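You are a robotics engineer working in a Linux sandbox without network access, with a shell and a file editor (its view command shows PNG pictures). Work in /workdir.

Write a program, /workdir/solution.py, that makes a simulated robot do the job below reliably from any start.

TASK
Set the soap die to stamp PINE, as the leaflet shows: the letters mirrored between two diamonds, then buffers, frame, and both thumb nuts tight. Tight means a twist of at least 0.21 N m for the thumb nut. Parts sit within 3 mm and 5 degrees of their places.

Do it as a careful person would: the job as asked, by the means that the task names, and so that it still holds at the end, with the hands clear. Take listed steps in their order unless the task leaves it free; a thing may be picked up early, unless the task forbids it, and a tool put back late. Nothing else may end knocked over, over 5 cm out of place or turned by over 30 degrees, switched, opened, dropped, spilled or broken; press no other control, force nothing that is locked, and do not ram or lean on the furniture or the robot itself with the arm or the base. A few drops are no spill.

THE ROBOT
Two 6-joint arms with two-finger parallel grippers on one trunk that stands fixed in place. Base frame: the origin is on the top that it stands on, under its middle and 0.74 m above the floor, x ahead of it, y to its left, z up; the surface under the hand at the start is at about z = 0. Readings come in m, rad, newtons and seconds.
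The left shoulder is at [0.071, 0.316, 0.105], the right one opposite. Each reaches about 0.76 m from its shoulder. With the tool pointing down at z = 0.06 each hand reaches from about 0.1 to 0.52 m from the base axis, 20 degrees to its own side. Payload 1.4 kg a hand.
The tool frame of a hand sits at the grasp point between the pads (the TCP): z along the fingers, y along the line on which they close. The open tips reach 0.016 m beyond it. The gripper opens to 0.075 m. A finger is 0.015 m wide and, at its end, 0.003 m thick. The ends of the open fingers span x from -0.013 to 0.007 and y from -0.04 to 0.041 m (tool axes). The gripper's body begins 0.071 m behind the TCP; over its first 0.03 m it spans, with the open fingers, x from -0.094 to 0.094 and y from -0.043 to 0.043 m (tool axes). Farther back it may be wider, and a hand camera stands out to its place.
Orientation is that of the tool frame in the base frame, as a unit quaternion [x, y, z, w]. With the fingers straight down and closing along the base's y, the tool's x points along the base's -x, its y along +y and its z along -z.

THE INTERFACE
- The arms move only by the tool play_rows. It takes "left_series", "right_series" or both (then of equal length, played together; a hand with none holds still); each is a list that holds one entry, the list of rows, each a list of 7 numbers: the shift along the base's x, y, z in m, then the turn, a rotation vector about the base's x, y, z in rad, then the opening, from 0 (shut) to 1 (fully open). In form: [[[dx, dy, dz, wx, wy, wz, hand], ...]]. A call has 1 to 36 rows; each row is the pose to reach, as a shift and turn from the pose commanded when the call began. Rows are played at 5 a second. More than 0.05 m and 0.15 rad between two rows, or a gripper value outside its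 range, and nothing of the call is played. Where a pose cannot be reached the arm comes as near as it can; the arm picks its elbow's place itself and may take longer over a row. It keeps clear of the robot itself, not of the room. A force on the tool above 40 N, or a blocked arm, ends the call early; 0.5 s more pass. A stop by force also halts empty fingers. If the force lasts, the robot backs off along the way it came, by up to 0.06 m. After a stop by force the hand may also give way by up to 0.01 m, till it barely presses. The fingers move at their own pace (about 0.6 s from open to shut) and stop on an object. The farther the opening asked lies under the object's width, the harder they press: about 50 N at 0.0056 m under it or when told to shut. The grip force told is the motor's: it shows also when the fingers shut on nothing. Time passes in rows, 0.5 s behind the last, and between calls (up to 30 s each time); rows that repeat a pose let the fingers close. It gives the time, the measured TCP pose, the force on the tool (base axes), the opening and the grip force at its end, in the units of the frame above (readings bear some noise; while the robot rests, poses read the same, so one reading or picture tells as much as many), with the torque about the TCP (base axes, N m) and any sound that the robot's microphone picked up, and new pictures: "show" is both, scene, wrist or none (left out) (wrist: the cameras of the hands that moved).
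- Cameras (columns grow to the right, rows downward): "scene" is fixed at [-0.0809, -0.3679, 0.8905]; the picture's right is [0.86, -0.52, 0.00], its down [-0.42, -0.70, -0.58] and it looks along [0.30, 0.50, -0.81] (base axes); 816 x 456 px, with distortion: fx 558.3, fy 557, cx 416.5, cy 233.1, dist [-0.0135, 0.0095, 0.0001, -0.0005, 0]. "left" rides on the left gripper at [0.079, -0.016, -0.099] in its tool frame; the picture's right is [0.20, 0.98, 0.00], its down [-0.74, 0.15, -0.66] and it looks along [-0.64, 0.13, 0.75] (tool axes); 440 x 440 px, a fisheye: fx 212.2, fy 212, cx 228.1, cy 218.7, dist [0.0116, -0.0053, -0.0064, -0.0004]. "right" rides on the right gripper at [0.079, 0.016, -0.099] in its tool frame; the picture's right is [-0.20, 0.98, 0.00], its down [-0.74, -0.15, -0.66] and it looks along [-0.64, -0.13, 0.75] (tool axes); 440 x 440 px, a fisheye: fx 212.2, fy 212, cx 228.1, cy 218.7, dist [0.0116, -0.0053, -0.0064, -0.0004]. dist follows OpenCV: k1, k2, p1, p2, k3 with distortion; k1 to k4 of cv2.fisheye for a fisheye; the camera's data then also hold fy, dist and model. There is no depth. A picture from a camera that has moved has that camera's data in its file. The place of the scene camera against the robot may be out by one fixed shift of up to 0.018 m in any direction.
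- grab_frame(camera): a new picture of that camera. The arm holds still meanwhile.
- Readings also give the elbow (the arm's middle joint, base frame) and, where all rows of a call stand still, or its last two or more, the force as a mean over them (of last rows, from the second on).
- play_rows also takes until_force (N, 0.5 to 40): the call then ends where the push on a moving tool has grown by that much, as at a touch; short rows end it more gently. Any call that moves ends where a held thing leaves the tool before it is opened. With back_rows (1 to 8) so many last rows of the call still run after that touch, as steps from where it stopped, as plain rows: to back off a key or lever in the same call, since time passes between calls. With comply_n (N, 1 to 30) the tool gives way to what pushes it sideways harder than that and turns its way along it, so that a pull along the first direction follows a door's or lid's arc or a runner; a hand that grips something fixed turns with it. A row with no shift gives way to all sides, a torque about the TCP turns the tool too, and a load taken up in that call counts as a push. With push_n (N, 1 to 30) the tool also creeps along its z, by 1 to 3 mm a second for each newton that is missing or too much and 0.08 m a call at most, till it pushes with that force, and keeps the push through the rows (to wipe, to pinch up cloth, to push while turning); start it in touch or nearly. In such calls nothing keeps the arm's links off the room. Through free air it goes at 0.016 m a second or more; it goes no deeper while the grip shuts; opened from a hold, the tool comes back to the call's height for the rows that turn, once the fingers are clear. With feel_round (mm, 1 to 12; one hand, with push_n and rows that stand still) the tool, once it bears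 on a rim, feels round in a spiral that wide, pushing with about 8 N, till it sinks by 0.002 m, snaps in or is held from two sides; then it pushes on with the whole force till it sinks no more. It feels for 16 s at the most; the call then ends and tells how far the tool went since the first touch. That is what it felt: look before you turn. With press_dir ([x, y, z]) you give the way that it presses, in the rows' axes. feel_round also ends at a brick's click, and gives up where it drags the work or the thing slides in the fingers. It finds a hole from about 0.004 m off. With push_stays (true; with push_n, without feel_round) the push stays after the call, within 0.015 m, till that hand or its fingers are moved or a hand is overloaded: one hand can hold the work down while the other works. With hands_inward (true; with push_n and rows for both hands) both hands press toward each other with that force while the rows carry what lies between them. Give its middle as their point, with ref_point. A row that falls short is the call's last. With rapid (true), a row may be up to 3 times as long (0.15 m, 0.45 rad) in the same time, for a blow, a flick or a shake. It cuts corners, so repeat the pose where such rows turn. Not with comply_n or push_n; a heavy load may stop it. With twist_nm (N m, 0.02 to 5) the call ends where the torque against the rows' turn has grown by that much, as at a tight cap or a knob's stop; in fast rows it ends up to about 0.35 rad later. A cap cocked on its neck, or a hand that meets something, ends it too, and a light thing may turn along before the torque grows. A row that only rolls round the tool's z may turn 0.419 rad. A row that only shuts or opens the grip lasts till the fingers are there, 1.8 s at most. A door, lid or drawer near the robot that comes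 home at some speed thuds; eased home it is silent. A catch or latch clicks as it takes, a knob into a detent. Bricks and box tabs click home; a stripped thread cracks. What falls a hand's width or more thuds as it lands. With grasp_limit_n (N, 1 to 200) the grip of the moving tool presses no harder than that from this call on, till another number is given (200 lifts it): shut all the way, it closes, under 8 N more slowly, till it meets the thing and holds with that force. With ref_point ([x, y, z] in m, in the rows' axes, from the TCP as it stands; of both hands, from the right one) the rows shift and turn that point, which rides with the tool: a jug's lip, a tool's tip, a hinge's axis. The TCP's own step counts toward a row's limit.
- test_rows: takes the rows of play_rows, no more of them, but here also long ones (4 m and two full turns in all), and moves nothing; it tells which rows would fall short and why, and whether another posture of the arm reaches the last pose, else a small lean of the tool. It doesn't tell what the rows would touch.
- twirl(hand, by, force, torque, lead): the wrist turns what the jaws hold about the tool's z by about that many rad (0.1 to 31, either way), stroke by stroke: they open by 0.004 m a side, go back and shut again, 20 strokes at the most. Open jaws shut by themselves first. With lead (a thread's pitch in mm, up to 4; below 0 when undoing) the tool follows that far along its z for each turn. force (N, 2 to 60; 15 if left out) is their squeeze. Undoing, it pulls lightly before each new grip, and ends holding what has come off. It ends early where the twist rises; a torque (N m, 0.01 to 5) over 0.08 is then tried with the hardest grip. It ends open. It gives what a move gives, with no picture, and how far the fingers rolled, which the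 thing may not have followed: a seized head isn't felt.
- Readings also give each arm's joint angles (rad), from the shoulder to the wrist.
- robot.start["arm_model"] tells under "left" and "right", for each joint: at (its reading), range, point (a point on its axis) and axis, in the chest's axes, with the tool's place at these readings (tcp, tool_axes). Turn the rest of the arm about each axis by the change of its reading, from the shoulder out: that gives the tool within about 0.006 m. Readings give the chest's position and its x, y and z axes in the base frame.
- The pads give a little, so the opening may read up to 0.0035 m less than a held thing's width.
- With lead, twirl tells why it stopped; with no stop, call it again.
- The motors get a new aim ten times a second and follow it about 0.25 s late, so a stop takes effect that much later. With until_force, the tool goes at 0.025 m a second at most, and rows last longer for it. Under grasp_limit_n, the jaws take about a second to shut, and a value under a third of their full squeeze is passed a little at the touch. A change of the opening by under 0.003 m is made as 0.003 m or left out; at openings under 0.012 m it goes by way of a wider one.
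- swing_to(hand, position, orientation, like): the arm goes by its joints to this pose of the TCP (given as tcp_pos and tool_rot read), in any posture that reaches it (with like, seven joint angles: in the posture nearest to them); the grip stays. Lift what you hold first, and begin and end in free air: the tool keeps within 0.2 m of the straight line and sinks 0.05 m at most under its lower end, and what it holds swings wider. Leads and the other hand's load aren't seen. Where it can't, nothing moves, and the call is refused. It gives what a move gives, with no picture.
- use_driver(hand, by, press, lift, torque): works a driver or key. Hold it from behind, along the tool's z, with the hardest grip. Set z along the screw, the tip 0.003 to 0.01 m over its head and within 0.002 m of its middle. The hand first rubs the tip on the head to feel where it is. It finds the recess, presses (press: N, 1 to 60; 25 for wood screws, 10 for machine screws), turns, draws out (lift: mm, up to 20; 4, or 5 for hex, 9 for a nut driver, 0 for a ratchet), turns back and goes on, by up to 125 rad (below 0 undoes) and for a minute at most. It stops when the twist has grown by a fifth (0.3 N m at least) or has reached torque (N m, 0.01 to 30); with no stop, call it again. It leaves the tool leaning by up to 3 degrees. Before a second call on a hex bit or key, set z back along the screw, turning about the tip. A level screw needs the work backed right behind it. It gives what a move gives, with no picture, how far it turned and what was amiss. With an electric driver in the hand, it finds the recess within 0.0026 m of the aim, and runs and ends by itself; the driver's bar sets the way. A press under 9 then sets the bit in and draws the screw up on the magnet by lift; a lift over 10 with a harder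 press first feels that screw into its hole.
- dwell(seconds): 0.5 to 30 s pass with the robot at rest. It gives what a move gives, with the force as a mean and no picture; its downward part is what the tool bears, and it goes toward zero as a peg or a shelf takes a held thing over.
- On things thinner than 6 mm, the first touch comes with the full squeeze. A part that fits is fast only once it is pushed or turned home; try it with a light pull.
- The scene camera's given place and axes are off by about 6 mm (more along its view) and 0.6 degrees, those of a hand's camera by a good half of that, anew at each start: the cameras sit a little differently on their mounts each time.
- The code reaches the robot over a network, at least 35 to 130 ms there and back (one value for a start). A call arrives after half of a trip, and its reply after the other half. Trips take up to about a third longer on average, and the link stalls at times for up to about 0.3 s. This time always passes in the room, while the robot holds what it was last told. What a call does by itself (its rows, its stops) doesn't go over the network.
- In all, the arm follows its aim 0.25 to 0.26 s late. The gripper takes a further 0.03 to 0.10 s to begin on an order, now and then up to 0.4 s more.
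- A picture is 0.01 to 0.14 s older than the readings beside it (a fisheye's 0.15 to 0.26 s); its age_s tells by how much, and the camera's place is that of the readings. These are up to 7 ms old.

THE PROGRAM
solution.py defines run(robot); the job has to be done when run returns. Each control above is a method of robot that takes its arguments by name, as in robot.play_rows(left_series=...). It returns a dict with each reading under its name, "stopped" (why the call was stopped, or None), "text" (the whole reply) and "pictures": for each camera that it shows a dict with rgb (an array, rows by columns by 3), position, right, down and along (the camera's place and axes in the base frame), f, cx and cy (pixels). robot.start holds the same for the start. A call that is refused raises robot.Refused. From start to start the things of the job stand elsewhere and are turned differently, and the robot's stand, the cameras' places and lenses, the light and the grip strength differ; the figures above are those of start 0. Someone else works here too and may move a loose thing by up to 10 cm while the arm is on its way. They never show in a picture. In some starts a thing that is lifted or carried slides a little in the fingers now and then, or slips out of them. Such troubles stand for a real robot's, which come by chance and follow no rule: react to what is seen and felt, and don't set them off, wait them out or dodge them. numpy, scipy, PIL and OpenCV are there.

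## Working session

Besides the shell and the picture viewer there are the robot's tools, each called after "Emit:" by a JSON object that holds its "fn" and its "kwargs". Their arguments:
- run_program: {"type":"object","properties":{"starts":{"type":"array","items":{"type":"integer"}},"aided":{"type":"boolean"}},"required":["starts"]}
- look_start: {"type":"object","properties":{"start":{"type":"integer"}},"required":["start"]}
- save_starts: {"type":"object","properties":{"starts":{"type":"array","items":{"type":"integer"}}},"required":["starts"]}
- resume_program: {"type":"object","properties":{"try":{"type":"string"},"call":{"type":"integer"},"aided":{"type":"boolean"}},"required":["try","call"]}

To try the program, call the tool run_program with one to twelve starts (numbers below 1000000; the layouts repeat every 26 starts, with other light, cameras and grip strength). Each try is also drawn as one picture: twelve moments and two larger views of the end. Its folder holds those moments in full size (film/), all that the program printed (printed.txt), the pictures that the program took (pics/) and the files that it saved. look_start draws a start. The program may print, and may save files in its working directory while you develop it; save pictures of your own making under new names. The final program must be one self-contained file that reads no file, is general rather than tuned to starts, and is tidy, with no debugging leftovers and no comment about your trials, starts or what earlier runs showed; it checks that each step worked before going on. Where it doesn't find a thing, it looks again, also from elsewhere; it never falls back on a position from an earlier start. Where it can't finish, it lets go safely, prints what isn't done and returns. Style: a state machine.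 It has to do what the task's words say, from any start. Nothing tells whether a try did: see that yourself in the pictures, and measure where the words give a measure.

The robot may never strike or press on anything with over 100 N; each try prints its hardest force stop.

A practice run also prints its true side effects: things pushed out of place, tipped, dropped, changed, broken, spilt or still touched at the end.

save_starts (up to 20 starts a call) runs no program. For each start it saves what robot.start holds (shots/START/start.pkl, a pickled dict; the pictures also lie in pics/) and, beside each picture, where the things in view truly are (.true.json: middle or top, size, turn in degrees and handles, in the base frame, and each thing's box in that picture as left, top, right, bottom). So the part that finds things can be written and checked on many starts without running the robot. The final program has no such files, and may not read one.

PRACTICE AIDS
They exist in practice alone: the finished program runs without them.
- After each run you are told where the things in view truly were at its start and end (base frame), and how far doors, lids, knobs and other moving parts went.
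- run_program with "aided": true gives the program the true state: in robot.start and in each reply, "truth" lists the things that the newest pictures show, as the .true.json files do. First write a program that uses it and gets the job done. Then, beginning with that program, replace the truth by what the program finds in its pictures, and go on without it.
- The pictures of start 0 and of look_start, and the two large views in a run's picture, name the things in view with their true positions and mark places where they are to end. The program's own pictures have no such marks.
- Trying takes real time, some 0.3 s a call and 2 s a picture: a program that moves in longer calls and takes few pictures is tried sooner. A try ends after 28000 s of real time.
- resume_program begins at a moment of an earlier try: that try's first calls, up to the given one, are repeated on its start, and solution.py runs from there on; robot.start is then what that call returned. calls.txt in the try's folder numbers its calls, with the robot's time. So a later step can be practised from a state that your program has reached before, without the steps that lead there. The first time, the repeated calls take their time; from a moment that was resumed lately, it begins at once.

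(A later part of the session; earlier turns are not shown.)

```bash
cd /workdir && cat src/40_shapes.py src/45_fit.py src/30_view.py
```

```text
# ---------------------------------------------------------------- the things and their edges

# Mixes of red, green and blue that fall off across an edge, from the face to what lies beyond it.
NONE, BRIGHT, DARK, GREY, STRIPE, RUBBER, BLUE, BLUE_RIM, BRASS, BROWN, GLYPH = range(11)
CONTRASTS = np.array([(0, 0, 0), (0.3, 0.4, 0.3), (-0.3, -0.4, -0.3), (-0.5, -0.5, 1), (0.7, -0.7, 0),
                      (0.5, -0.8, 0), (-0.7, 0, 0.7), (-0.9, 0, 0.4), (-1, 2, -1.2), (0.45, 0, -0.9),
                      (0.2, 0.5, 0)], np.float32)


def rectangle(half_x, half_y, y=0.0):
    return np.array([(-half_x, y - half_y), (half_x, y - half_y), (half_x, y + half_y), (-half_x, y + half_y)])


def circle(radius, x=0.0, corners=24):
    turn = np.arange(corners) * 2 * np.pi / corners
    return np.c_[x + radius * np.cos(turn), radius * np.sin(turn)]


def edge(a, b, face, side, contrasts, step):
    """Sample points of an edge between two faces: place, direction, both normals and three contrasts,
    which apply when only the first face, only the second or both are turned to the camera."""
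    length = np.linalg.norm(b - a)
    count = max(1, int(round(length / step)) - 1)
    share = np.arange(1, count + 1)[:, None] / (count + 1)
    return np.hstack([a + share * (b - a), np.tile(np.r_[(b - a) / length, face, side, contrasts], (count, 1))])


def outline(corners, z, face, contrasts, step):
    """The edges of a level polygon; what it bounds lies to the left of its sides."""
    points = np.c_[corners, np.full(len(corners), z)]
    return np.vstack([edge(a, b, face, unit(np.cross(b - a, Z)), contrasts, step)
                      for a, b in zip(points, np.roll(points, -1, 0))])


def mark(corners, z, contrast, step, face=Z):
    return outline(corners, z, face, (contrast, NONE, contrast), step)


def prism(corners, bottom, top, contrasts, step):
    """The edges of an upright prism; the contrasts are those of its caps' edges."""
    points = np.c_[corners, np.zeros(len(corners))]
    normals = unit(np.cross(np.roll(points, -1, 0) - points, Z))
    posts = [edge(p + bottom * Z, p + top * Z, before, after, (contrasts[1], contrasts[1], NONE), step)
             for p, before, after in zip(points, np.roll(normals, 1, 0), normals)]
    return np.vstack([outline(corners, top, Z, contrasts, step), outline(corners, bottom, -Z, contrasts, step)] + posts)


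@dataclass(eq=False)
class Shape:
    name: str
    half: np.ndarray
    edges: np.ndarray
    round: bool = False


@dataclass(eq=False)
class Body:
    """A thing of a known shape; T is the pose of its middle."""
    shape: Shape
    T: np.ndarray
    sure: bool = True

    @property
    def place(self):
        return self.T[:3, 3]

    def hides(self, eye, points, margin=1.2 * MM):
        """Which of the points lie behind this body, seen from the eye."""
        back = inv(self.T)
        start, way = apply(back, eye), (points - eye) @ self.T[:3, :3]
        half = self.shape.half + margin
        with np.errstate(divide='ignore', invalid='ignore'):
            ends = np.stack([(-half - start) / way, (half - start) / way])
        enter, leave = ends.min(0).max(-1), ends.max(0).min(-1)
        return (enter < leave) & (leave > 0) & (enter < 1)

    def distance(self, points):
        """How far the points are outside this body (below zero: inside)."""
        local = np.abs((points - self.place) @ self.T[:3, :3])
        if self.shape.round:
            local = np.stack([np.hypot(local[..., 0], local[..., 1]), 0 * local[..., 1], local[..., 2]], -1)
        over = local - self.shape.half
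        return np.linalg.norm(np.maximum(over, 0), axis=-1) + np.minimum(over.max(-1), 0)


DIE_HEIGHT = 0.020
DIE_TOP = DIE_HEIGHT / 2
STRIPE_Y = -0.03375
STUD_X, STUD_TOP = 0.100, 0.052
DIE = Shape('die', np.array([0.130, 0.040, DIE_TOP]), np.vstack([
    outline(rectangle(0.130, 0.0403, 0.0004), DIE_TOP, Z, (GREY, NONE, NONE), 3 * MM),
    mark(rectangle(0.080, 0.00295, STRIPE_Y), DIE_TOP, STRIPE, 3 * MM),
    mark(rectangle(0.0774, 0.0162), DIE_TOP, DARK, 2.5 * MM)]))
TRAY_FLOOR = 0.005
TRAY = Shape('tray', np.array([0.100, 0.110, 0.006]),
             prism(rectangle(0.100, 0.110), -0.006, 0.006, (BROWN, BROWN, NONE), 4 * MM))
BOARD = Shape('peg board', np.array([0.110, 0.022, 0.004]),
              prism(rectangle(0.110, 0.022), -0.004, 0.004, (BROWN, BROWN, NONE), 3 * MM))
PEG = Shape('peg', np.array([0.003, 0.003, 0.008]), None, True)
STUD = Shape('stud', np.array([0.004, 0.004, 0.016]), None, True)
FRAME = Shape('frame', np.array([0.118, 0.027, 0.003]), np.vstack(
    [prism(rectangle(0.118, 0.027), -0.003, 0.003, (BLUE_RIM, BLUE_RIM, NONE), 3 * MM),
     mark(rectangle(0.078, 0.0165)[::-1], 0.003, BLUE, 3 * MM)]
    + [mark(circle(0.005, x, 12)[::-1], 0.003, BLUE, 3 * MM) for x in (-0.1, 0.1)]))
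BUFFER = Shape('buffer', np.array([0.011, 0.011, 0.006]), np.vstack(
    [prism(circle(0.011), -0.006, 0.006, (RUBBER, RUBBER, NONE), 1.5 * MM)]
    + [mark(circle(0.0043, 0, 12)[::-1], 0.006 * side, RUBBER, 1.5 * MM, side * Z) for side in (-1, 1)]), True)
NUT = Shape('thumb nut', np.array([0.015, 0.015, 0.0075]), np.vstack(
    [prism(circle(0.0148), -0.0015, 0.0075, (BRASS, BROWN, BRASS), 1.5 * MM),
     mark(circle(0.0042, 0, 12)[::-1], 0.0075, BRIGHT, 1.5 * MM)]), True)


def glyph_outlines(w=8.4, h=11.45, t=4.25):
    """The outlines of the mirrored glyphs on upright blocks, in mm."""
    v, g, m = w - t, h - t, t / 2
    return {
        'diamond': [[(0, -9.85), (7.55, 0), (0, 9.85), (-7.55, 0)]],
        'P': [[(v, -h), (w, -h), (w, h), (-4.75, h), (-w, 8.55), (-w, -0.25), (-4.75, -3.1), (v, -3.1)],
              [(-v, 1.1), (-v, g), (v, g), (v, 1.1)]],
        'I': [[(-5.5, -h), (5.5, -h), (5.5, -g), (m, -g), (m, g), (5.5, g), (5.5, h), (-5.5, h), (-5.5, g),
               (-m, g), (-m, -g), (-5.5, -g)]],
        'N': [[(-w, -h), (-v, -h), (v, 3), (v, -h), (w, -h), (w, h), (v, h), (-v, -3), (-v, h), (-w, h)]],
        'E': [[(-w, -h), (w, -h), (w, h), (-w, h), (-w, g), (v, g), (v, m), (-6.4, m), (-6.4, -m), (v, -m),
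               (v, -g), (-w, -g)]],
        'L': [[(-w, -h), (w, -h), (w, h), (v, h), (v, -g), (-w, -g)]],
        'T': [[(-m, -h), (m, -h), (m, g), (w, g), (w, h), (-w, h), (-w, g), (-m, g)]],
        'H': [[(-w, -h), (-v, -h), (-v, -m), (v, -m), (v, -h), (w, -h), (w, h), (v, h), (v, m), (-v, m),
               (-v, h), (-w, h)]]}


GLYPHS = glyph_outlines()
BLOCK_HALF = np.array([0.011, 0.015, 0.014])
BLOCKS = {name: Shape(name, BLOCK_HALF, np.vstack(
    [prism(rectangle(0.0111, 0.0149), -0.0124, 0.0116, (NONE, BROWN, NONE), 2 * MM),
     mark(rectangle(0.0103, 0.0144), 0.0117, DARK, 2.5 * MM)]
    + [mark(np.array(corners) * MM, 0.014, GLYPH, 1.6 * MM) for corners in outlines]))
    for name, outlines in GLYPHS.items()}


# ---------------------------------------------------------------- fitting a shape to pictures

EDGE_NOISE, EDGE_BIAS = 0.9, 0.25
LOOSE = spread(12, 4)


@dataclass
class Fit:
    T: np.ndarray
    information: np.ndarray
    support: float
    count: int

    def good(self, support, count):
        return self.support >= support and self.count >= count


def match_edges(view, edges, T, reach, blockers):
    """For the edge points that the view should show: where the picture has the edge, and how clearly."""
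    eye = apply(inv(T), view.eye)
    towards = unit(eye - edges[:, :3])
    first, second = (towards * edges[:, 6:9]).sum(1) > 0, (towards * edges[:, 9:12]).sum(1) > 0
    contrast = np.select([first & second, first, second], [edges[:, 14], edges[:, 12], edges[:, 13]]).astype(int)
    keep = (contrast != NONE) & view.sees(apply(T, edges[:, :3]), blockers)
    edges, contrast = edges[keep], contrast[keep]
    if not len(edges):
        return None
    at, ahead, beyond = view.project(apply(T, edges[:, :3] + 1e-4 * np.stack(
        [0 * edges[:, :3], edges[:, 3:6], edges[:, 9:12]])))
    along = unit(ahead - at)
    normal = along[:, ::-1] * [1, -1]
    normal *= np.sign((normal * (beyond - at)).sum(1))[:, None]
    offsets = np.arange(-reach - 1.5, reach + 1.6, 0.5)
    pixels = at[:, None] + offsets[:, None] * normal[:, None] + np.array([-1, 0, 1])[:, None, None, None] * along[:, None]
    colours = view.sample(view.colour, pixels, cv2.INTER_CUBIC).mean(0)
    gain = np.clip(100 / (colours.mean((1, 2)) + 1), 1, 2)
    profile = (colours * CONTRASTS[contrast][:, None]).sum(-1) * gain[:, None]
    fall = profile[:, :-2] - profile[:, 2:]
    fall = (fall[:, :-2] + 2 * fall[:, 1:-1] + fall[:, 2:]) / 4
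    before, here, after, offsets = fall[:, :-2], fall[:, 1:-1], fall[:, 2:], offsets[3:-3]
    peaks = np.where((here >= before) & (here > after), here, 0)
    best = np.arange(len(edges)), np.argmax(peaks * np.exp(-0.5 * (offsets / reach) ** 2), 1)
    bend = np.minimum(before[best] - 2 * here[best] + after[best], -1e-6)
    offset = offsets[best[1]] + 0.5 * np.clip(0.5 * (before[best] - after[best]) / bend, -1, 1)
    return edges[:, :3], at + offset[:, None] * normal, normal, np.clip((peaks[best] - 3) / 5, 0, 1), contrast


def edge_misses(view, T, points, found, normal):
    """How many pixels each edge point is off, and how that changes with a step of T."""
    world = apply(T, points)
    pixels = view.project(world + 1e-5 * np.vstack([np.zeros(3), np.eye(3)])[:, None])
    miss = ((pixels - found) * normal).sum(-1)
    slope = (miss[1:] - miss[0]).T / 1e-5
    return miss[0], np.hstack([slope, np.cross(world - T[:3, 3], slope)])


def fit(shape, guess, views, prior, blockers=(), reaches=(6, 3, 2), start=None):
    """The pose near the guess (whose covariance is prior) at which the shape's edges meet the pictures'."""
    T, stiffness = guess if start is None else start, np.linalg.inv(prior)
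    information, hits = np.zeros((6, 6)), np.zeros(0)
    for reach in reaches:
        matches = [(view, match_edges(view, shape.edges, T, reach, blockers)) for view in views]
        for width in np.maximum(reach * np.array([0.6, 0.36, 0.22]), 0.7):
            information, pull, hits = np.zeros((6, 6)), -stiffness @ step_to(guess, T), np.zeros(0)
            for view, match in matches:
                if match is not None:
                    miss, J = edge_misses(view, T, *match[:3])
                    weight = match[3] / (1 + (miss / width) ** 2) ** 2 / EDGE_NOISE ** 2
                    kinds = np.eye(len(CONTRASTS))[match[4]] * weight[:, None]
                    shared = J.T @ kinds / (kinds.sum(0) + EDGE_BIAS ** -2)
                    gain = J.T * weight - shared @ kinds.T
                    information += gain @ J
                    pull -= gain @ miss
                    hits = np.r_[hits, match[3] * np.exp(-0.5 * (miss / 0.8) ** 2)]
            T = moved(T, np.linalg.solve(information + stiffness, pull))
    return Fit(T, information, hits.mean() if len(hits) else 0.0, len(hits))


# ---------------------------------------------------------------- pictures

FINGER_SECTIONS = ((0.0165, -0.005, 0.007, 0.003), (-0.012, -0.020, 0.012, 0.008),
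                   (-0.056, -0.040, 0.018, 0.024), (-0.075, -0.040, 0.018, 0.024))
FINGER_TIPS = np.array([[0.0043, -0.039, 0.0153], [0.0043, 0.039, 0.0153]])
TABLE_COLOUR = np.array([220.0, 208.0, 168.0])


class View:
    """One picture of a hand camera, with the arm's state when it was taken."""

    def __init__(self, arm, picture):
        arm.read_picture(picture)
        self.arm, self.raw = arm, picture['rgb']
        self.focal = np.array([picture['f'], picture['fy']])
        self.centre = np.array([picture['cx'], picture['cy']])
        self.distortion = np.array(picture['dist'])
        self.q, self.play, self.opening = arm.q.copy(), arm.play, arm.opening
        self.load = arm.load(self.q)
        self._colour = self._clear = None
        self.update()

    def update(self):
        self.tool = self.arm.tool_at(self.q, self.play, load=self.load)
        self.camera = self.tool @ self.arm.mount()
        self.eye = self.camera[:3, 3]

    def _bend(self, angle):
        return 1 + np.polyval(np.r_[self.distortion[::-1], 0], angle ** 2)

    def project_local(self, points):
        radius = np.hypot(points[..., 0], points[..., 1]) + 1e-12
        angle = np.arctan2(radius, points[..., 2])
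        return points[..., :2] * (angle * self._bend(angle) / radius)[..., None] * self.focal + self.centre

    def project(self, points):
        return self.project_local(apply(inv(self.camera), points))

    def rays_local(self, pixels):
        plane = (np.asarray(pixels, float) - self.centre) / self.focal
        radius = np.linalg.norm(plane, axis=-1, keepdims=True) + 1e-12
        angle = radius
        for _ in range(6):
            angle = radius / self._bend(angle)
        return np.concatenate([plane * np.sin(angle) / radius, np.cos(angle)], -1)

    def ground(self, pixels, z):
        """Where the rays of these pixels meet the level z."""
        rays = self.rays_local(pixels) @ self.camera[:3, :3].T
        return self.eye + rays * (z - self.eye[2]) / np.minimum(rays[..., 2:], -1e-3)

    @property
    def colour(self):
        """The picture with the camera's colour cast taken out, so that the table has its usual colour."""
        if self._colour is None:
            self._colour = (self.raw * (TABLE_COLOUR / self.arm.white)).astype(np.float32)
        return self._colour

    @property
    def clear(self):
        """Which pixels lie inside the lens's circle and beside the hand."""
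        if self._clear is None:
            rows, columns = np.indices(self.raw.shape[:2])
            rays = self.rays_local(np.dstack([columns, rows])[::4, ::4])
            in_tool = rays @ self.arm.mount()[:3, :3].T
            free = (rays[..., 2] > np.cos(62 * DEG)) & (np.arctan2(-in_tool[..., 0], in_tool[..., 2]) < 60 * DEG)
            mask = cv2.resize(free.astype(np.uint8), rows.shape[::-1], interpolation=cv2.INTER_NEAREST)
            for side in (-1, 1):
                rings = [[(x, side * (self.opening / 2 + y), z) for x in (x0, x1) for y in (0, thick)]
                         for z, x0, x1, thick in FINGER_SECTIONS]
                for a, b in zip(rings, rings[1:]):
                    corners = self.project_local(apply(inv(self.arm.mount()), np.array(a + b)))
                    cv2.fillConvexPoly(mask, cv2.convexHull(np.round(corners).astype(np.int32)), 0)
            self._clear = cv2.erode(mask, np.ones((5, 5), np.uint8), borderValue=0)
        return self._clear

    def sample(self, image, pixels, how=cv2.INTER_LINEAR):
        grid = pixels.astype(np.float32).reshape(-1, pixels.shape[-2], 2)
        return cv2.remap(image, grid, None, how).reshape(pixels.shape[:-1] + image.shape[2:])

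    def sees(self, points, blockers=()):
        """Which of these points are in the picture, hidden neither by the hand nor by a blocking body."""
        seen = self.sample(self.clear, self.project(points), cv2.INTER_NEAREST) > 0
        for body in blockers:
            seen &= ~body.hides(self.eye, points)
        return seen

    def forget_pixels(self):
        self._colour = self._clear = None
```

```bash
cd /workdir && cat src/60_finding.py src/80_scene.py src/85_hands.py
```

```text
# ---------------------------------------------------------------- finding things

def patches(view, mask, z, least):
    """The patches of a pixel mask, laid on the level z: middle, heading, length, width and points of each."""
    count, labels, stats, _ = cv2.connectedComponentsWithStats((mask & (view.clear > 0)).astype(np.uint8))
    for label in np.nonzero(stats[:, cv2.CC_STAT_AREA] >= least)[0]:
        if label == 0:
            continue
        points = view.ground(np.argwhere(labels == label)[:, ::-1], z)
        if np.linalg.norm(points - view.eye, axis=1).max() > 0.75:
            continue
        middle, sides, turn = cv2.minAreaRect(points[:, :2].astype(np.float32))
        turn = turn * DEG + (np.pi / 2 if sides[1] > sides[0] else 0)
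        yield flat(*middle, z, turn), max(sides), min(sides), points


def best_fit(fits):
    return max(fits, key=lambda found: found.support * min(found.count, 150), default=None)


def find_die(view):
    """The die, from its red stripe."""
    red, green, blue = np.moveaxis(view.colour, -1, 0)
    stripe = (red > 1.6 * green) & (red > 90) & (green < 1.5 * blue + 8)
    return best_fit(fit(DIE, T @ flat(yaw=turn) @ flat(y=-STRIPE_Y, z=-DIE_TOP), [view], LOOSE, reaches=(8, 5, 3, 2, 2))
                    for T, length, width, _ in patches(view, stripe, DIE_HEIGHT, 60)
                    if 0.135 < length < 0.19 and width < 0.016 for turn in (0, np.pi))


def find_frame(view):
    red, green, blue = np.moveaxis(view.colour, -1, 0)
    paint = (blue > 1.4 * red + 8) & (blue > 1.15 * green)
    return best_fit(fit(FRAME, shifted(T, -FRAME.half * Z), [view], LOOSE, reaches=(8, 5, 3, 2, 2))
                    for T, length, width, _ in patches(view, paint, 0.019, 250)
                    if 0.205 < length < 0.28 and 0.04 < width < 0.085)


def wood_mask(view):
    red, green, blue = np.moveaxis(view.colour, -1, 0)
    return cv2.morphologyEx((blue < 0.52 * red).astype(np.uint8), cv2.MORPH_CLOSE, np.ones((7, 7), np.uint8)) > 0


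def find_tray(view):
    return best_fit(fit(TRAY, shifted(T, -TRAY.half * Z) @ flat(yaw=turn), [view], LOOSE, reaches=(10, 6, 3, 2, 2))
                    for T, length, width, _ in patches(view, wood_mask(view), 0.012, 2000)
                    if 0.205 < length < 0.26 and 0.187 < width < 0.235 for turn in (0, np.pi / 2))


def find_board(view):
    return best_fit(fit(BOARD, shifted(T, -BOARD.half * Z), [view], spread((15, 15, 1), (0.5, 0.5, 6)),
                        reaches=(12, 8, 5, 3, 2))
                    for T, length, width, _ in patches(view, wood_mask(view), 0.008, 600)
                    if 0.205 < length < 0.275 and 0.038 < width < 0.085)


def glyph_templates(turns=36, reach=18):
    """Each glyph on its plate at each turn, one sample a millimetre, and where the plate lies."""
    x, y = np.meshgrid(np.arange(-reach, reach + 1), np.arange(-reach, reach + 1))
    templates, plates = [], []
    for turn in np.arange(turns) * 2 * np.pi / turns:
        R = rot(Z * turn)[:2, :2]
        plates.append((np.abs(np.dstack([x, y]) @ R) < (10, 14)).all(-1).ravel())
        for outlines in GLYPHS.values():
            fine = np.zeros((4 * len(x),) * 2, np.float32)
            cv2.fillPoly(fine, [np.round((np.array(c) @ R.T + reach) * 4 + 1.5).astype(np.int32) for c in outlines], 1)
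            drawn = cv2.GaussianBlur(cv2.resize(fine, x.shape, interpolation=cv2.INTER_AREA), (0, 0), 1.0).ravel()
            templates.append(unit((drawn - drawn[plates[-1]].mean()) * plates[-1]))
    return np.array(templates, np.float32), np.array(plates, np.float32)


GLYPH_TEMPLATES, GLYPH_PLATES = glyph_templates()


def level_grid(middle, half, z, step=MM):
    along = np.arange(-half, half + step / 2, step)
    x, y = np.meshgrid(middle[0] + along, middle[1] + along)
    return np.dstack([x, y, np.full_like(x, z)])


def read_glyph(view, middle, z):
    """The glyph that matches best near a place on the level z: how well, its block's shape and pose."""
    patch = view.sample(view.colour, view.project(level_grid(middle, 0.025, z)))[..., 1]
    windows = np.lib.stride_tricks.sliding_window_view(patch, (37, 37)).reshape(-1, 37 * 37)
    variance = (windows ** 2) @ GLYPH_PLATES.T - (windows @ GLYPH_PLATES.T) ** 2 / GLYPH_PLATES.sum(1)
    match = windows @ GLYPH_TEMPLATES.T / np.sqrt(np.repeat(variance, len(GLYPHS), 1) + 2e4)
    row, column, turn, glyph = np.unravel_index(np.argmax(match), (15, 15, len(GLYPH_PLATES), len(GLYPHS)))
    T = flat(middle[0] + (column - 7) * MM, middle[1] + (row - 7) * MM, z - BLOCK_HALF[2],
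             turn * 2 * np.pi / len(GLYPH_PLATES))
    return match.max(), list(BLOCKS.values())[glyph], T


def glyph_places(view, middle, half, z):
    """Places on the level z where the picture has yellow amid black."""
    grid = level_grid(middle, half, z, 2 * MM)
    pixels = view.project(grid)
    red, green, blue = np.moveaxis(view.sample(view.colour, pixels), -1, 0)
    clear = view.sample(view.clear, pixels, cv2.INTER_NEAREST) > 0
    black = cv2.blur((clear & (red < 85) & (green > 0.7 * red - 8)).astype(np.float32), (13, 13))
    yellow = cv2.blur((clear & (green > 95) & (green > 0.76 * red)).astype(np.float32), (9, 9))
    score = cv2.GaussianBlur(np.minimum(black, 0.3) * np.minimum(yellow, 0.5), (0, 0), 2.5)
    return grid[(score > 0.02) & (score == cv2.dilate(score, np.ones((9, 9))))]


def rubber_mask(view):
    red, green, blue = np.moveaxis(view.colour, -1, 0)
    return (red > 2.9 * green) & (red > 50)


def brass_mask(view):
    smooth = cv2.GaussianBlur(view.colour, (0, 0), 0.8)
    red, green, blue = np.moveaxis(smooth, -1, 0)
    return (smooth @ CONTRASTS[BRASS] > 4 + 0.1 * red) & (red > 0.98 * green) & (red > 50)


def surfaces(shape):
    """The heights on which a loose part may stand: the table's and that of its own stand."""
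    return np.array([0, {BUFFER: 0.008, NUT: 0.008, FRAME: 0.014}.get(shape, TRAY_FLOOR)])


def face_up(shape, T):
    """A buffer is the same either way up."""
    return T @ np.diag([1, -1, -1, 1]) if shape is BUFFER and T[2, 2] < 0 else T


def fit_level(shape, T, height, views, blockers=()):
    return fit(shape, upright(T, height), views, spread((5, 5, 0.4), (0.4, 0.4, 6)), blockers, (5, 3, 2, 2))


def set_down(shape, found, views, blockers):
    """The fit of a part that stands level on a surface, where the pictures bear that out."""
    heights = surfaces(shape) + shape.half[2]
    height = heights[np.argmin(np.abs(heights - found.T[2, 3]))]
    if lean(found.T) < 12 * DEG and abs(height - found.T[2, 3]) < 4 * MM:
        level = fit_level(shape, found.T, height, views, blockers)
        if level.support > found.support - 0.06:
            return level
    return found


def fit_round(shape, place, views, blockers=()):
    """A round part near a place, whichever way it lies: upright, leaning or on its side."""
    ways = [(0, 0)] + [(40, k * 45) for k in range(8)] + [(90, k * 30) for k in range(6 if shape is BUFFER else 12)]
    fits = []
    for tip, turn in ways:
        guess = pose(rot(Z * turn * DEG) @ rot(Y * tip * DEG), place)
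        fits.append(fit(shape, guess, views, spread((7, 7, 4), 15), blockers, (7, 4, 2, 2)))
        if fits[0].support > 0.72 and lean(fits[0].T) < 8 * DEG:
            break
    best = max(fits, key=lambda found: found.support)
    best.T = face_up(shape, best.T)
    return set_down(shape, best, views, blockers)


def fit_leaning(shape, T, views, blockers=()):
    """A block or the frame near a pose, level or leaning a little."""
    tip = (8 if shape is FRAME else 22) * DEG
    guesses = [T] + [moved(T, (0, 0, 0, *(tip * way), 0)) for way in circle(1, corners=8)]
    fits = [fit(shape, guess, views, spread(7, 10), blockers, (8, 5, 3, 2, 2)) for guess in guesses]
    return set_down(shape, max(fits, key=lambda found: found.support), views, blockers)


def on_paper(view, place):
    """Whether a place is ringed by white, as the drawings on the leaflet are."""
    ring = place + np.c_[circle(0.035), np.zeros(24)]
    red, _, blue = view.sample(view.colour, view.project(ring)).T
    return np.mean((blue > 0.87 * red) & (red > 130)) > 0.3


def colour_mask(view, shape):
    return (rubber_mask if shape is BUFFER else brass_mask)(view).astype(np.uint8)


def has_colour(view, shape, T):
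    """Whether a round part's face, where it is turned to the camera, has the part's colour."""
    facing = unit(view.eye - T[:3, 3]) @ T[:3, 2]
    ring = apply(T, np.c_[circle(0.7 * shape.half[0]), np.full(24, np.sign(facing) * shape.half[2])])
    shown = view.sample(colour_mask(view, shape), view.project(ring), cv2.INTER_NEAREST)[view.sees(ring)]
    return abs(facing) < 0.25 or (len(shown) > 8 and shown.mean() > 0.7)


def round_places(view, shape):
    """Where the picture has patches of a round part's colour and size."""
    mask = cv2.morphologyEx(colour_mask(view, shape), cv2.MORPH_OPEN, np.ones((2, 2), np.uint8)) > 0
    return [shifted(T, -0.006 * Z)[:3, 3] for T, length, width, _ in patches(view, mask, 0.018, 30)
            if 1.1 < length / shape.half[0] < 3.8 and width > 0.009 and not on_paper(view, T[:3, 3])]


def find_blocks(view, middle, half):
    """The type blocks that stand upright in a square round a place."""
    blocks = []
    for place in glyph_places(view, middle, half, 0.032):
        match, shape, T = read_glyph(view, place, 0.032)
        if match > 0.78:
            found = fit(shape, T, [view], spread((5, 5, 6), (3, 3, 6)), reaches=(4, 3, 2, 2))
            if found.good(0.47, 60):
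                blocks.append(Body(shape, found.T, sure=False))
    return blocks


def shows_table(view, points):
    """Which of these points have the colour of bare table."""
    red, green, blue = np.moveaxis(view.sample(view.colour, view.project(points)), -1, 0)
    return ((red > 70) & (np.abs(green / (red + 1) - 0.93) < 0.07) & (np.abs(blue / (red + 1) - 0.7) < 0.17)
            & (np.linalg.norm(points - view.eye, axis=-1) < 0.5))


# ---------------------------------------------------------------- knowing the scene

LANDMARKS = ((DIE, find_die, DIE_TOP), (FRAME, find_frame, 0.017), (TRAY, find_tray, 0.006))
PEG_PLACES = (-0.084, -0.028, 0.028, 0.084)
LEAFLET_GAP = 0.05


class Scene:
    """What is known of the things on the table, and the overviews it is known from."""

    def __init__(self, rig):
        self.rig = rig
        self.calibration = Calibration(rig.arms)
        self.views = [View(arm, rig.reply['pictures'][arm.side]) for arm in rig.arms]
        self.marks = {}
        self.board = None
        self.loose, self.seated, self.phantoms, self.clutter = [], [], [], []

    @property
    def die(self):
        return self.marks[DIE]

    @property
    def studs(self):
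        return [Body(STUD, self.die.T @ flat(x, 0, DIE_TOP + STUD.half[2])) for x in (-STUD_X, STUD_X)]

    def nearest_arm(self, place):
        return min(self.rig.arms, key=lambda arm: arm.radius(place))

    def obstacles(self, without=None):
        bodies = [self.die] + self.studs + self.loose + self.seated
        if TRAY in self.marks:
            bodies.append(self.marks[TRAY])
        if self.board:
            bodies += [self.board] + [Body(PEG, self.board.T @ flat(x, 0, 0.004)) for x in PEG_PLACES]
        return [body for body in bodies if body is not without]

    def home(self, shape):
        """Where parts of a shape are kept, if that is known."""
        stand = self.board if shape.round else self.marks.get(FRAME if shape is FRAME else TRAY)
        return stand.place if stand else None

    def before_leaflet(self, place):
        """The place, drawn forward if it lies behind the die, where the leaflet stands."""
        x, y, z = apply(inv(self.die.T), place)
        return apply(self.die.T, (x, min(y, LEAFLET_GAP + max(0, abs(x) - 0.3)), z))

    def overview(self, arm):
        self.views.append(self.rig.look(arm))
        return self.views[-1]

    def learn_cameras(self):
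        for arm in self.rig.arms:
            views = [view for view in self.views if view.arm is arm]
            arm.white = table_white(views)
            self.calibration.tips[arm] = views[0], find_finger_tips(views)
        self.calibrate()
        for view in self.views:
            view.forget_pixels()

    def calibrate(self, rounds=3):
        self.calibration.solve(rounds)
        for view in self.views:
            view.update()

    def find_landmarks(self, views):
        """Looks for the die, the frame and the tray, and learns the arms' errors from them."""
        for shape, find, height in LANDMARKS:
            sightings = [(view, found) for view in views for found in [find(view)] if found and found.good(0.6, 100)]
            sightings.sort(key=lambda sighting: -sighting[1].support ** 3 * sighting[1].count)
            seen = [inv(view.camera) @ found.T for view, found in sightings]
            for (view, _), in_camera in zip(sightings, seen):
                T = view.camera @ in_camera
                mark = self.marks.setdefault(shape, Body(shape, upright(T, height)))
                quarters = np.round(wrap(heading(mark.T) - heading(T)) / (np.pi / 2))
                found = fit(shape, T @ flat(yaw=quarters * np.pi / 2), [view], LOOSE, reaches=(5, 3, 2))
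                if found.good(0.6, 90) and np.linalg.norm(found.T[:3, 3] - mark.place) < 0.05:
                    self.calibration.add(view, mark, found)
                    self.calibrate(2)

    def sight_landmarks(self, view):
        """Learns the arm's errors from the landmarks in a view, and tells which those are."""
        seen = []
        for shape, mark in self.marks.items():
            if np.linalg.norm(view.eye - mark.place) < 0.45:
                found = fit(shape, mark.T, [view], LOOSE, (), (10, 6, 3, 2, 2))
                if found.good(0.62, 90):
                    self.calibration.add(view, mark, found)
                    seen.append(mark)
        self.calibrate(1)
        return seen

    def die_in(self, view, blockers=()):
        """The die's pose as this view has it, which is the one to aim at from here."""
        found = fit(DIE, self.die.T, [view], spread((4, 4, 0.8), (0.25, 0.25, 1.5)),
                    self.studs + self.seated + list(blockers), (5, 3, 2, 2))
        return found.T if found.good(0.5, 40) else self.die.T

    def note(self, body):
        """Keeps a sighting of a loose part, in place of what was thought to lie there."""
        known = self.seated + ([] if body.sure else self.phantoms)
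        if any(other.shape is body.shape and np.linalg.norm(body.place - other.place) < 0.012 for other in known):
            return
        same = [other for other in self.loose if np.linalg.norm((body.place - other.place)[:2]) < 0.018
                or (other.shape is body.shape is FRAME)]
        if body.sure or not same:
            self.loose = [other for other in self.loose if other not in same] + [body]

    def forget(self, body):
        self.loose = [other for other in self.loose if other is not body]

    def weed(self, view):
        """Forgets the loose parts that a view should show and does not."""
        for body in self.loose:
            if body.sure and np.linalg.norm(body.place - view.eye) < 0.3:
                found = fit(body.shape, body.T, [view], spread((3, 3, 1), 2), self.obstacles(without=body), (5, 3, 2))
                if found.count > 50 and found.support < 0.33:
                    self.forget(body)

    def scan(self, view, shapes):
        """Notes the loose parts of these shapes that a view shows."""
        if any(shape in BLOCKS.values() for shape in shapes):
            for body in find_blocks(view, view.ground(view.centre + (0, -25), 0.03), 0.16):
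                if np.linalg.norm(body.place - view.eye) < 0.33:
                    self.note(self.stood_in_tray(body, view))
        if FRAME in shapes:
            found = find_frame(view)
            if found and found.good(0.6, 100):
                self.note(Body(FRAME, set_down(FRAME, found, [view], ()).T))
        for shape in {BUFFER, NUT} & set(shapes):
            others = [body for body in self.obstacles() if body.shape in BLOCKS.values()]
            for place in round_places(view, shape):
                if np.linalg.norm(place - view.eye) < 0.5 and all(body.distance(place) > 0.006 for body in others):
                    found = fit_round(shape, place, [view])
                    if found.good(0.55, 40) and -0.002 < found.T[2, 3] < 0.07 and has_colour(view, shape, found.T):
                        self.note(Body(shape, found.T, sure=False))

    def stood_in_tray(self, block, view):
        """A block that is seen standing within the tray is on the tray's floor, which settles its pose."""
        tray = self.marks.get(TRAY)
        if tray and tray.distance(block.place * [1, 1, 0] + tray.place * Z) < 0:
            found = fit_level(block.shape, block.T, TRAY_FLOOR + BLOCK_HALF[2], [view])
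            if found.good(0.55, 60):
                return Body(block.shape, found.T)
        return block

    def find_stands(self, views):
        """Looks for the tray and the peg board, which may have been moved."""
        tray = best_fit(found for found in map(find_tray, views) if found and found.good(0.6, 100))
        if tray:
            self.marks[TRAY] = Body(TRAY, upright(tray.T, TRAY.half[2]))
        board = best_fit(found for found in map(find_board, views) if found and found.good(0.6, 100)
                         and all(body.distance(found.T[:3, 3]) > 0.02 for body in self.marks.values()))
        if board:
            self.board = Body(BOARD, upright(board.T, BOARD.half[2]))

    def free_places(self, shape, without=None):
        """Upright poses on the table at which a part and the fingers round it are clear of everything."""
        corner, cell = np.array([0.0, -0.6]), 0.01
        cells = np.dstack([corner + cell * np.moveaxis(np.indices((56, 121)), 0, -1), np.zeros((56, 121))])
        free = np.any([shows_table(view, cells) & view.sees(cells) for view in self.views], 0)
        free &= apply(inv(self.die.T), cells)[..., 1] < LEAFLET_GAP + 0.04
        free &= np.min([np.linalg.norm(cells, axis=-1)] + [arm.radius(cells) for arm in self.rig.arms], 0) > 0.12
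        for body in self.obstacles(without) + self.clutter:
            free &= body.distance(cells + body.place * Z) > 0.004
        room = cell * cv2.distanceTransform(np.pad(free, 1).astype(np.uint8), cv2.DIST_L2, 5)[1:-1, 1:-1]
        spots = cells[::2, ::2][room[::2, ::2] > 0.046] + shape.half * Z
        places = pose(np.tile(rot(TURNS[:, None] * Z), (len(spots), 1, 1)), np.repeat(spots, len(TURNS), 0))
        along = np.linspace(-1, 1, 7)[:, None] * (shape.half[0] - shape.half[1]).clip(0)
        index = np.round((places[:, None, :2, 3] + along * places[:, None, :2, 0] - corner) / cell).astype(int)
        index = index.clip(0, np.array(room.shape) - 1)
        return places[room[index[..., 0], index[..., 1]].min(1) > 0.042]


# ---------------------------------------------------------------- a part in the hand, and a hand on a nut

GRIP_FORCE = {BUFFER: 15}
HARDEST_GRIP = 200
SLIDES = ((0, 0, 0), (0, 4, 0), (4, 0, 0), (-4, 0, 0), (0, 2, 10), (0, 2, -10))
ROLLS = np.arange(-105, 106, 15) * DEG
TURNING_HEIGHT, TURNING_OPENING = 0.0615, 0.046


class Carried:
    """A part between the fingers of an arm; T is its pose in the tool's axes."""

    def __init__(self, arm, shape, width, T):
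        self.arm, self.shape, self.width = arm, shape, width
        self.gripped = self.T = T
        self.slid = False

    @property
    def present(self):
        return abs(self.arm.opening - self.width) < 0.005

    @property
    def body(self):
        return Body(self.shape, self.arm.tool @ self.T)

    @property
    def hull(self):
        corners = np.array(list(itertools.product((-1, 1), repeat=3))) * self.shape.half
        return np.vstack([HAND_HULL, apply(self.T, corners)])

    def sight(self, view):
        """Finds in a view how the part sits in the hand, also where it has slid between the fingers."""
        if not self.present:
            raise Setback('the part has slipped out')
        axes, guess = view.tool[:3, :3], view.tool @ self.gripped
        found = fit(self.shape, guess, [view], spread((0.8, 0.4, 0.5), (0.6, 1.2, 0.6), axes), (), (4, 2, 2))
        slid = max((fit(self.shape, guess, [view], spread((5, 0.4, 5), (0.6, 10, 0.6), axes), (), (7, 4, 2, 2),
                        moved(guess, np.r_[axes @ (x * MM, 0, z * MM), axes[:, 1] * turn * DEG]))
                    for x, z, turn in SLIDES), key=lambda other: other.support)
        self.fits = found, slid
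        best = slid if slid.support > found.support + 0.08 and slid.count > 0.6 * found.count else found
        before, after = (view.project(apply(T, self.shape.edges[:, :3])) for T in (guess, best.T))
        self.shift = np.linalg.norm(after - before, axis=1).mean()
        if self.shift > 2:
            found, self.gripped, self.slid = best, inv(view.tool) @ best.T, True
        self.T = inv(view.tool) @ found.T

    def hangs_lower(self, depth):
        """Takes in a felt height: the part lies that much lower, on the line along which the camera sees it."""
        ray = self.T[:3, 3] - self.arm.mount()[:3, 3]
        self.gripped = self.T = shifted(self.T, ray * depth / -(self.arm.tool[2, :3] @ ray))
        self.slid = False


class Turner:
    """A hand over a stud that rolls about it, as far as the arm lets it; a greater roll tightens the nut."""

    def __init__(self, rig, arm, stud, tool):
        self.rig, self.arm = rig, arm
        self.stud = flat(*stud[:2])
        self.roll = wrap(arm.azimuth(stud) - heading(tool) - np.pi)
        self.base = flat(yaw=self.roll) @ inv(self.stud) @ tool
        path, reached = arm.solve(self.tools(ROLLS))
        free = [ok and rig.allows(arm, route(arm, q)) for q, ok in zip(path, reached)]
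        runs = [list(run) for ok, run in itertools.groupby(range(len(ROLLS)), free.__getitem__) if ok]
        self.first, self.last = ROLLS[max(runs, key=len, default=[0])][[0, -1]]

    def tools(self, rolls, press=0.0):
        return shifted(self.stud @ pose(rot(-np.multiply.outer(rolls, Z))) @ self.base, -press * Z)

    def roll_to(self, roll, press=0.0, **options):
        path, _ = self.arm.solve(self.tools(np.linspace(self.roll, roll, 21)[1:], press))
        try:
            self.rig.follow({self.arm: path}, **options)
        finally:
            self.roll = wrap(self.arm.azimuth(self.stud[:3, 3]) - heading(self.arm.tool) - np.pi)

    def nudge(self, angle):
        """Rolls on a little, and tells the twist that the wrist then reads."""
        self.roll += angle
        self.rig.play({self.arm: [self.arm.solve(self.tools(self.roll))[0]] * 2})
        return self.rig.reply[f'{self.arm.side}_wrist_torque'][2]

    def open(self):
        self.rig.set_grip(self.arm, TURNING_OPENING)

    def shut(self):
        self.rig.set_grip(self.arm, 0, grasp_limit_n=HARDEST_GRIP)
        if abs(self.arm.opening - 2 * NUT.half[0]) > 0.004:
            raise Setback('the nut is not between the fingers')
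```

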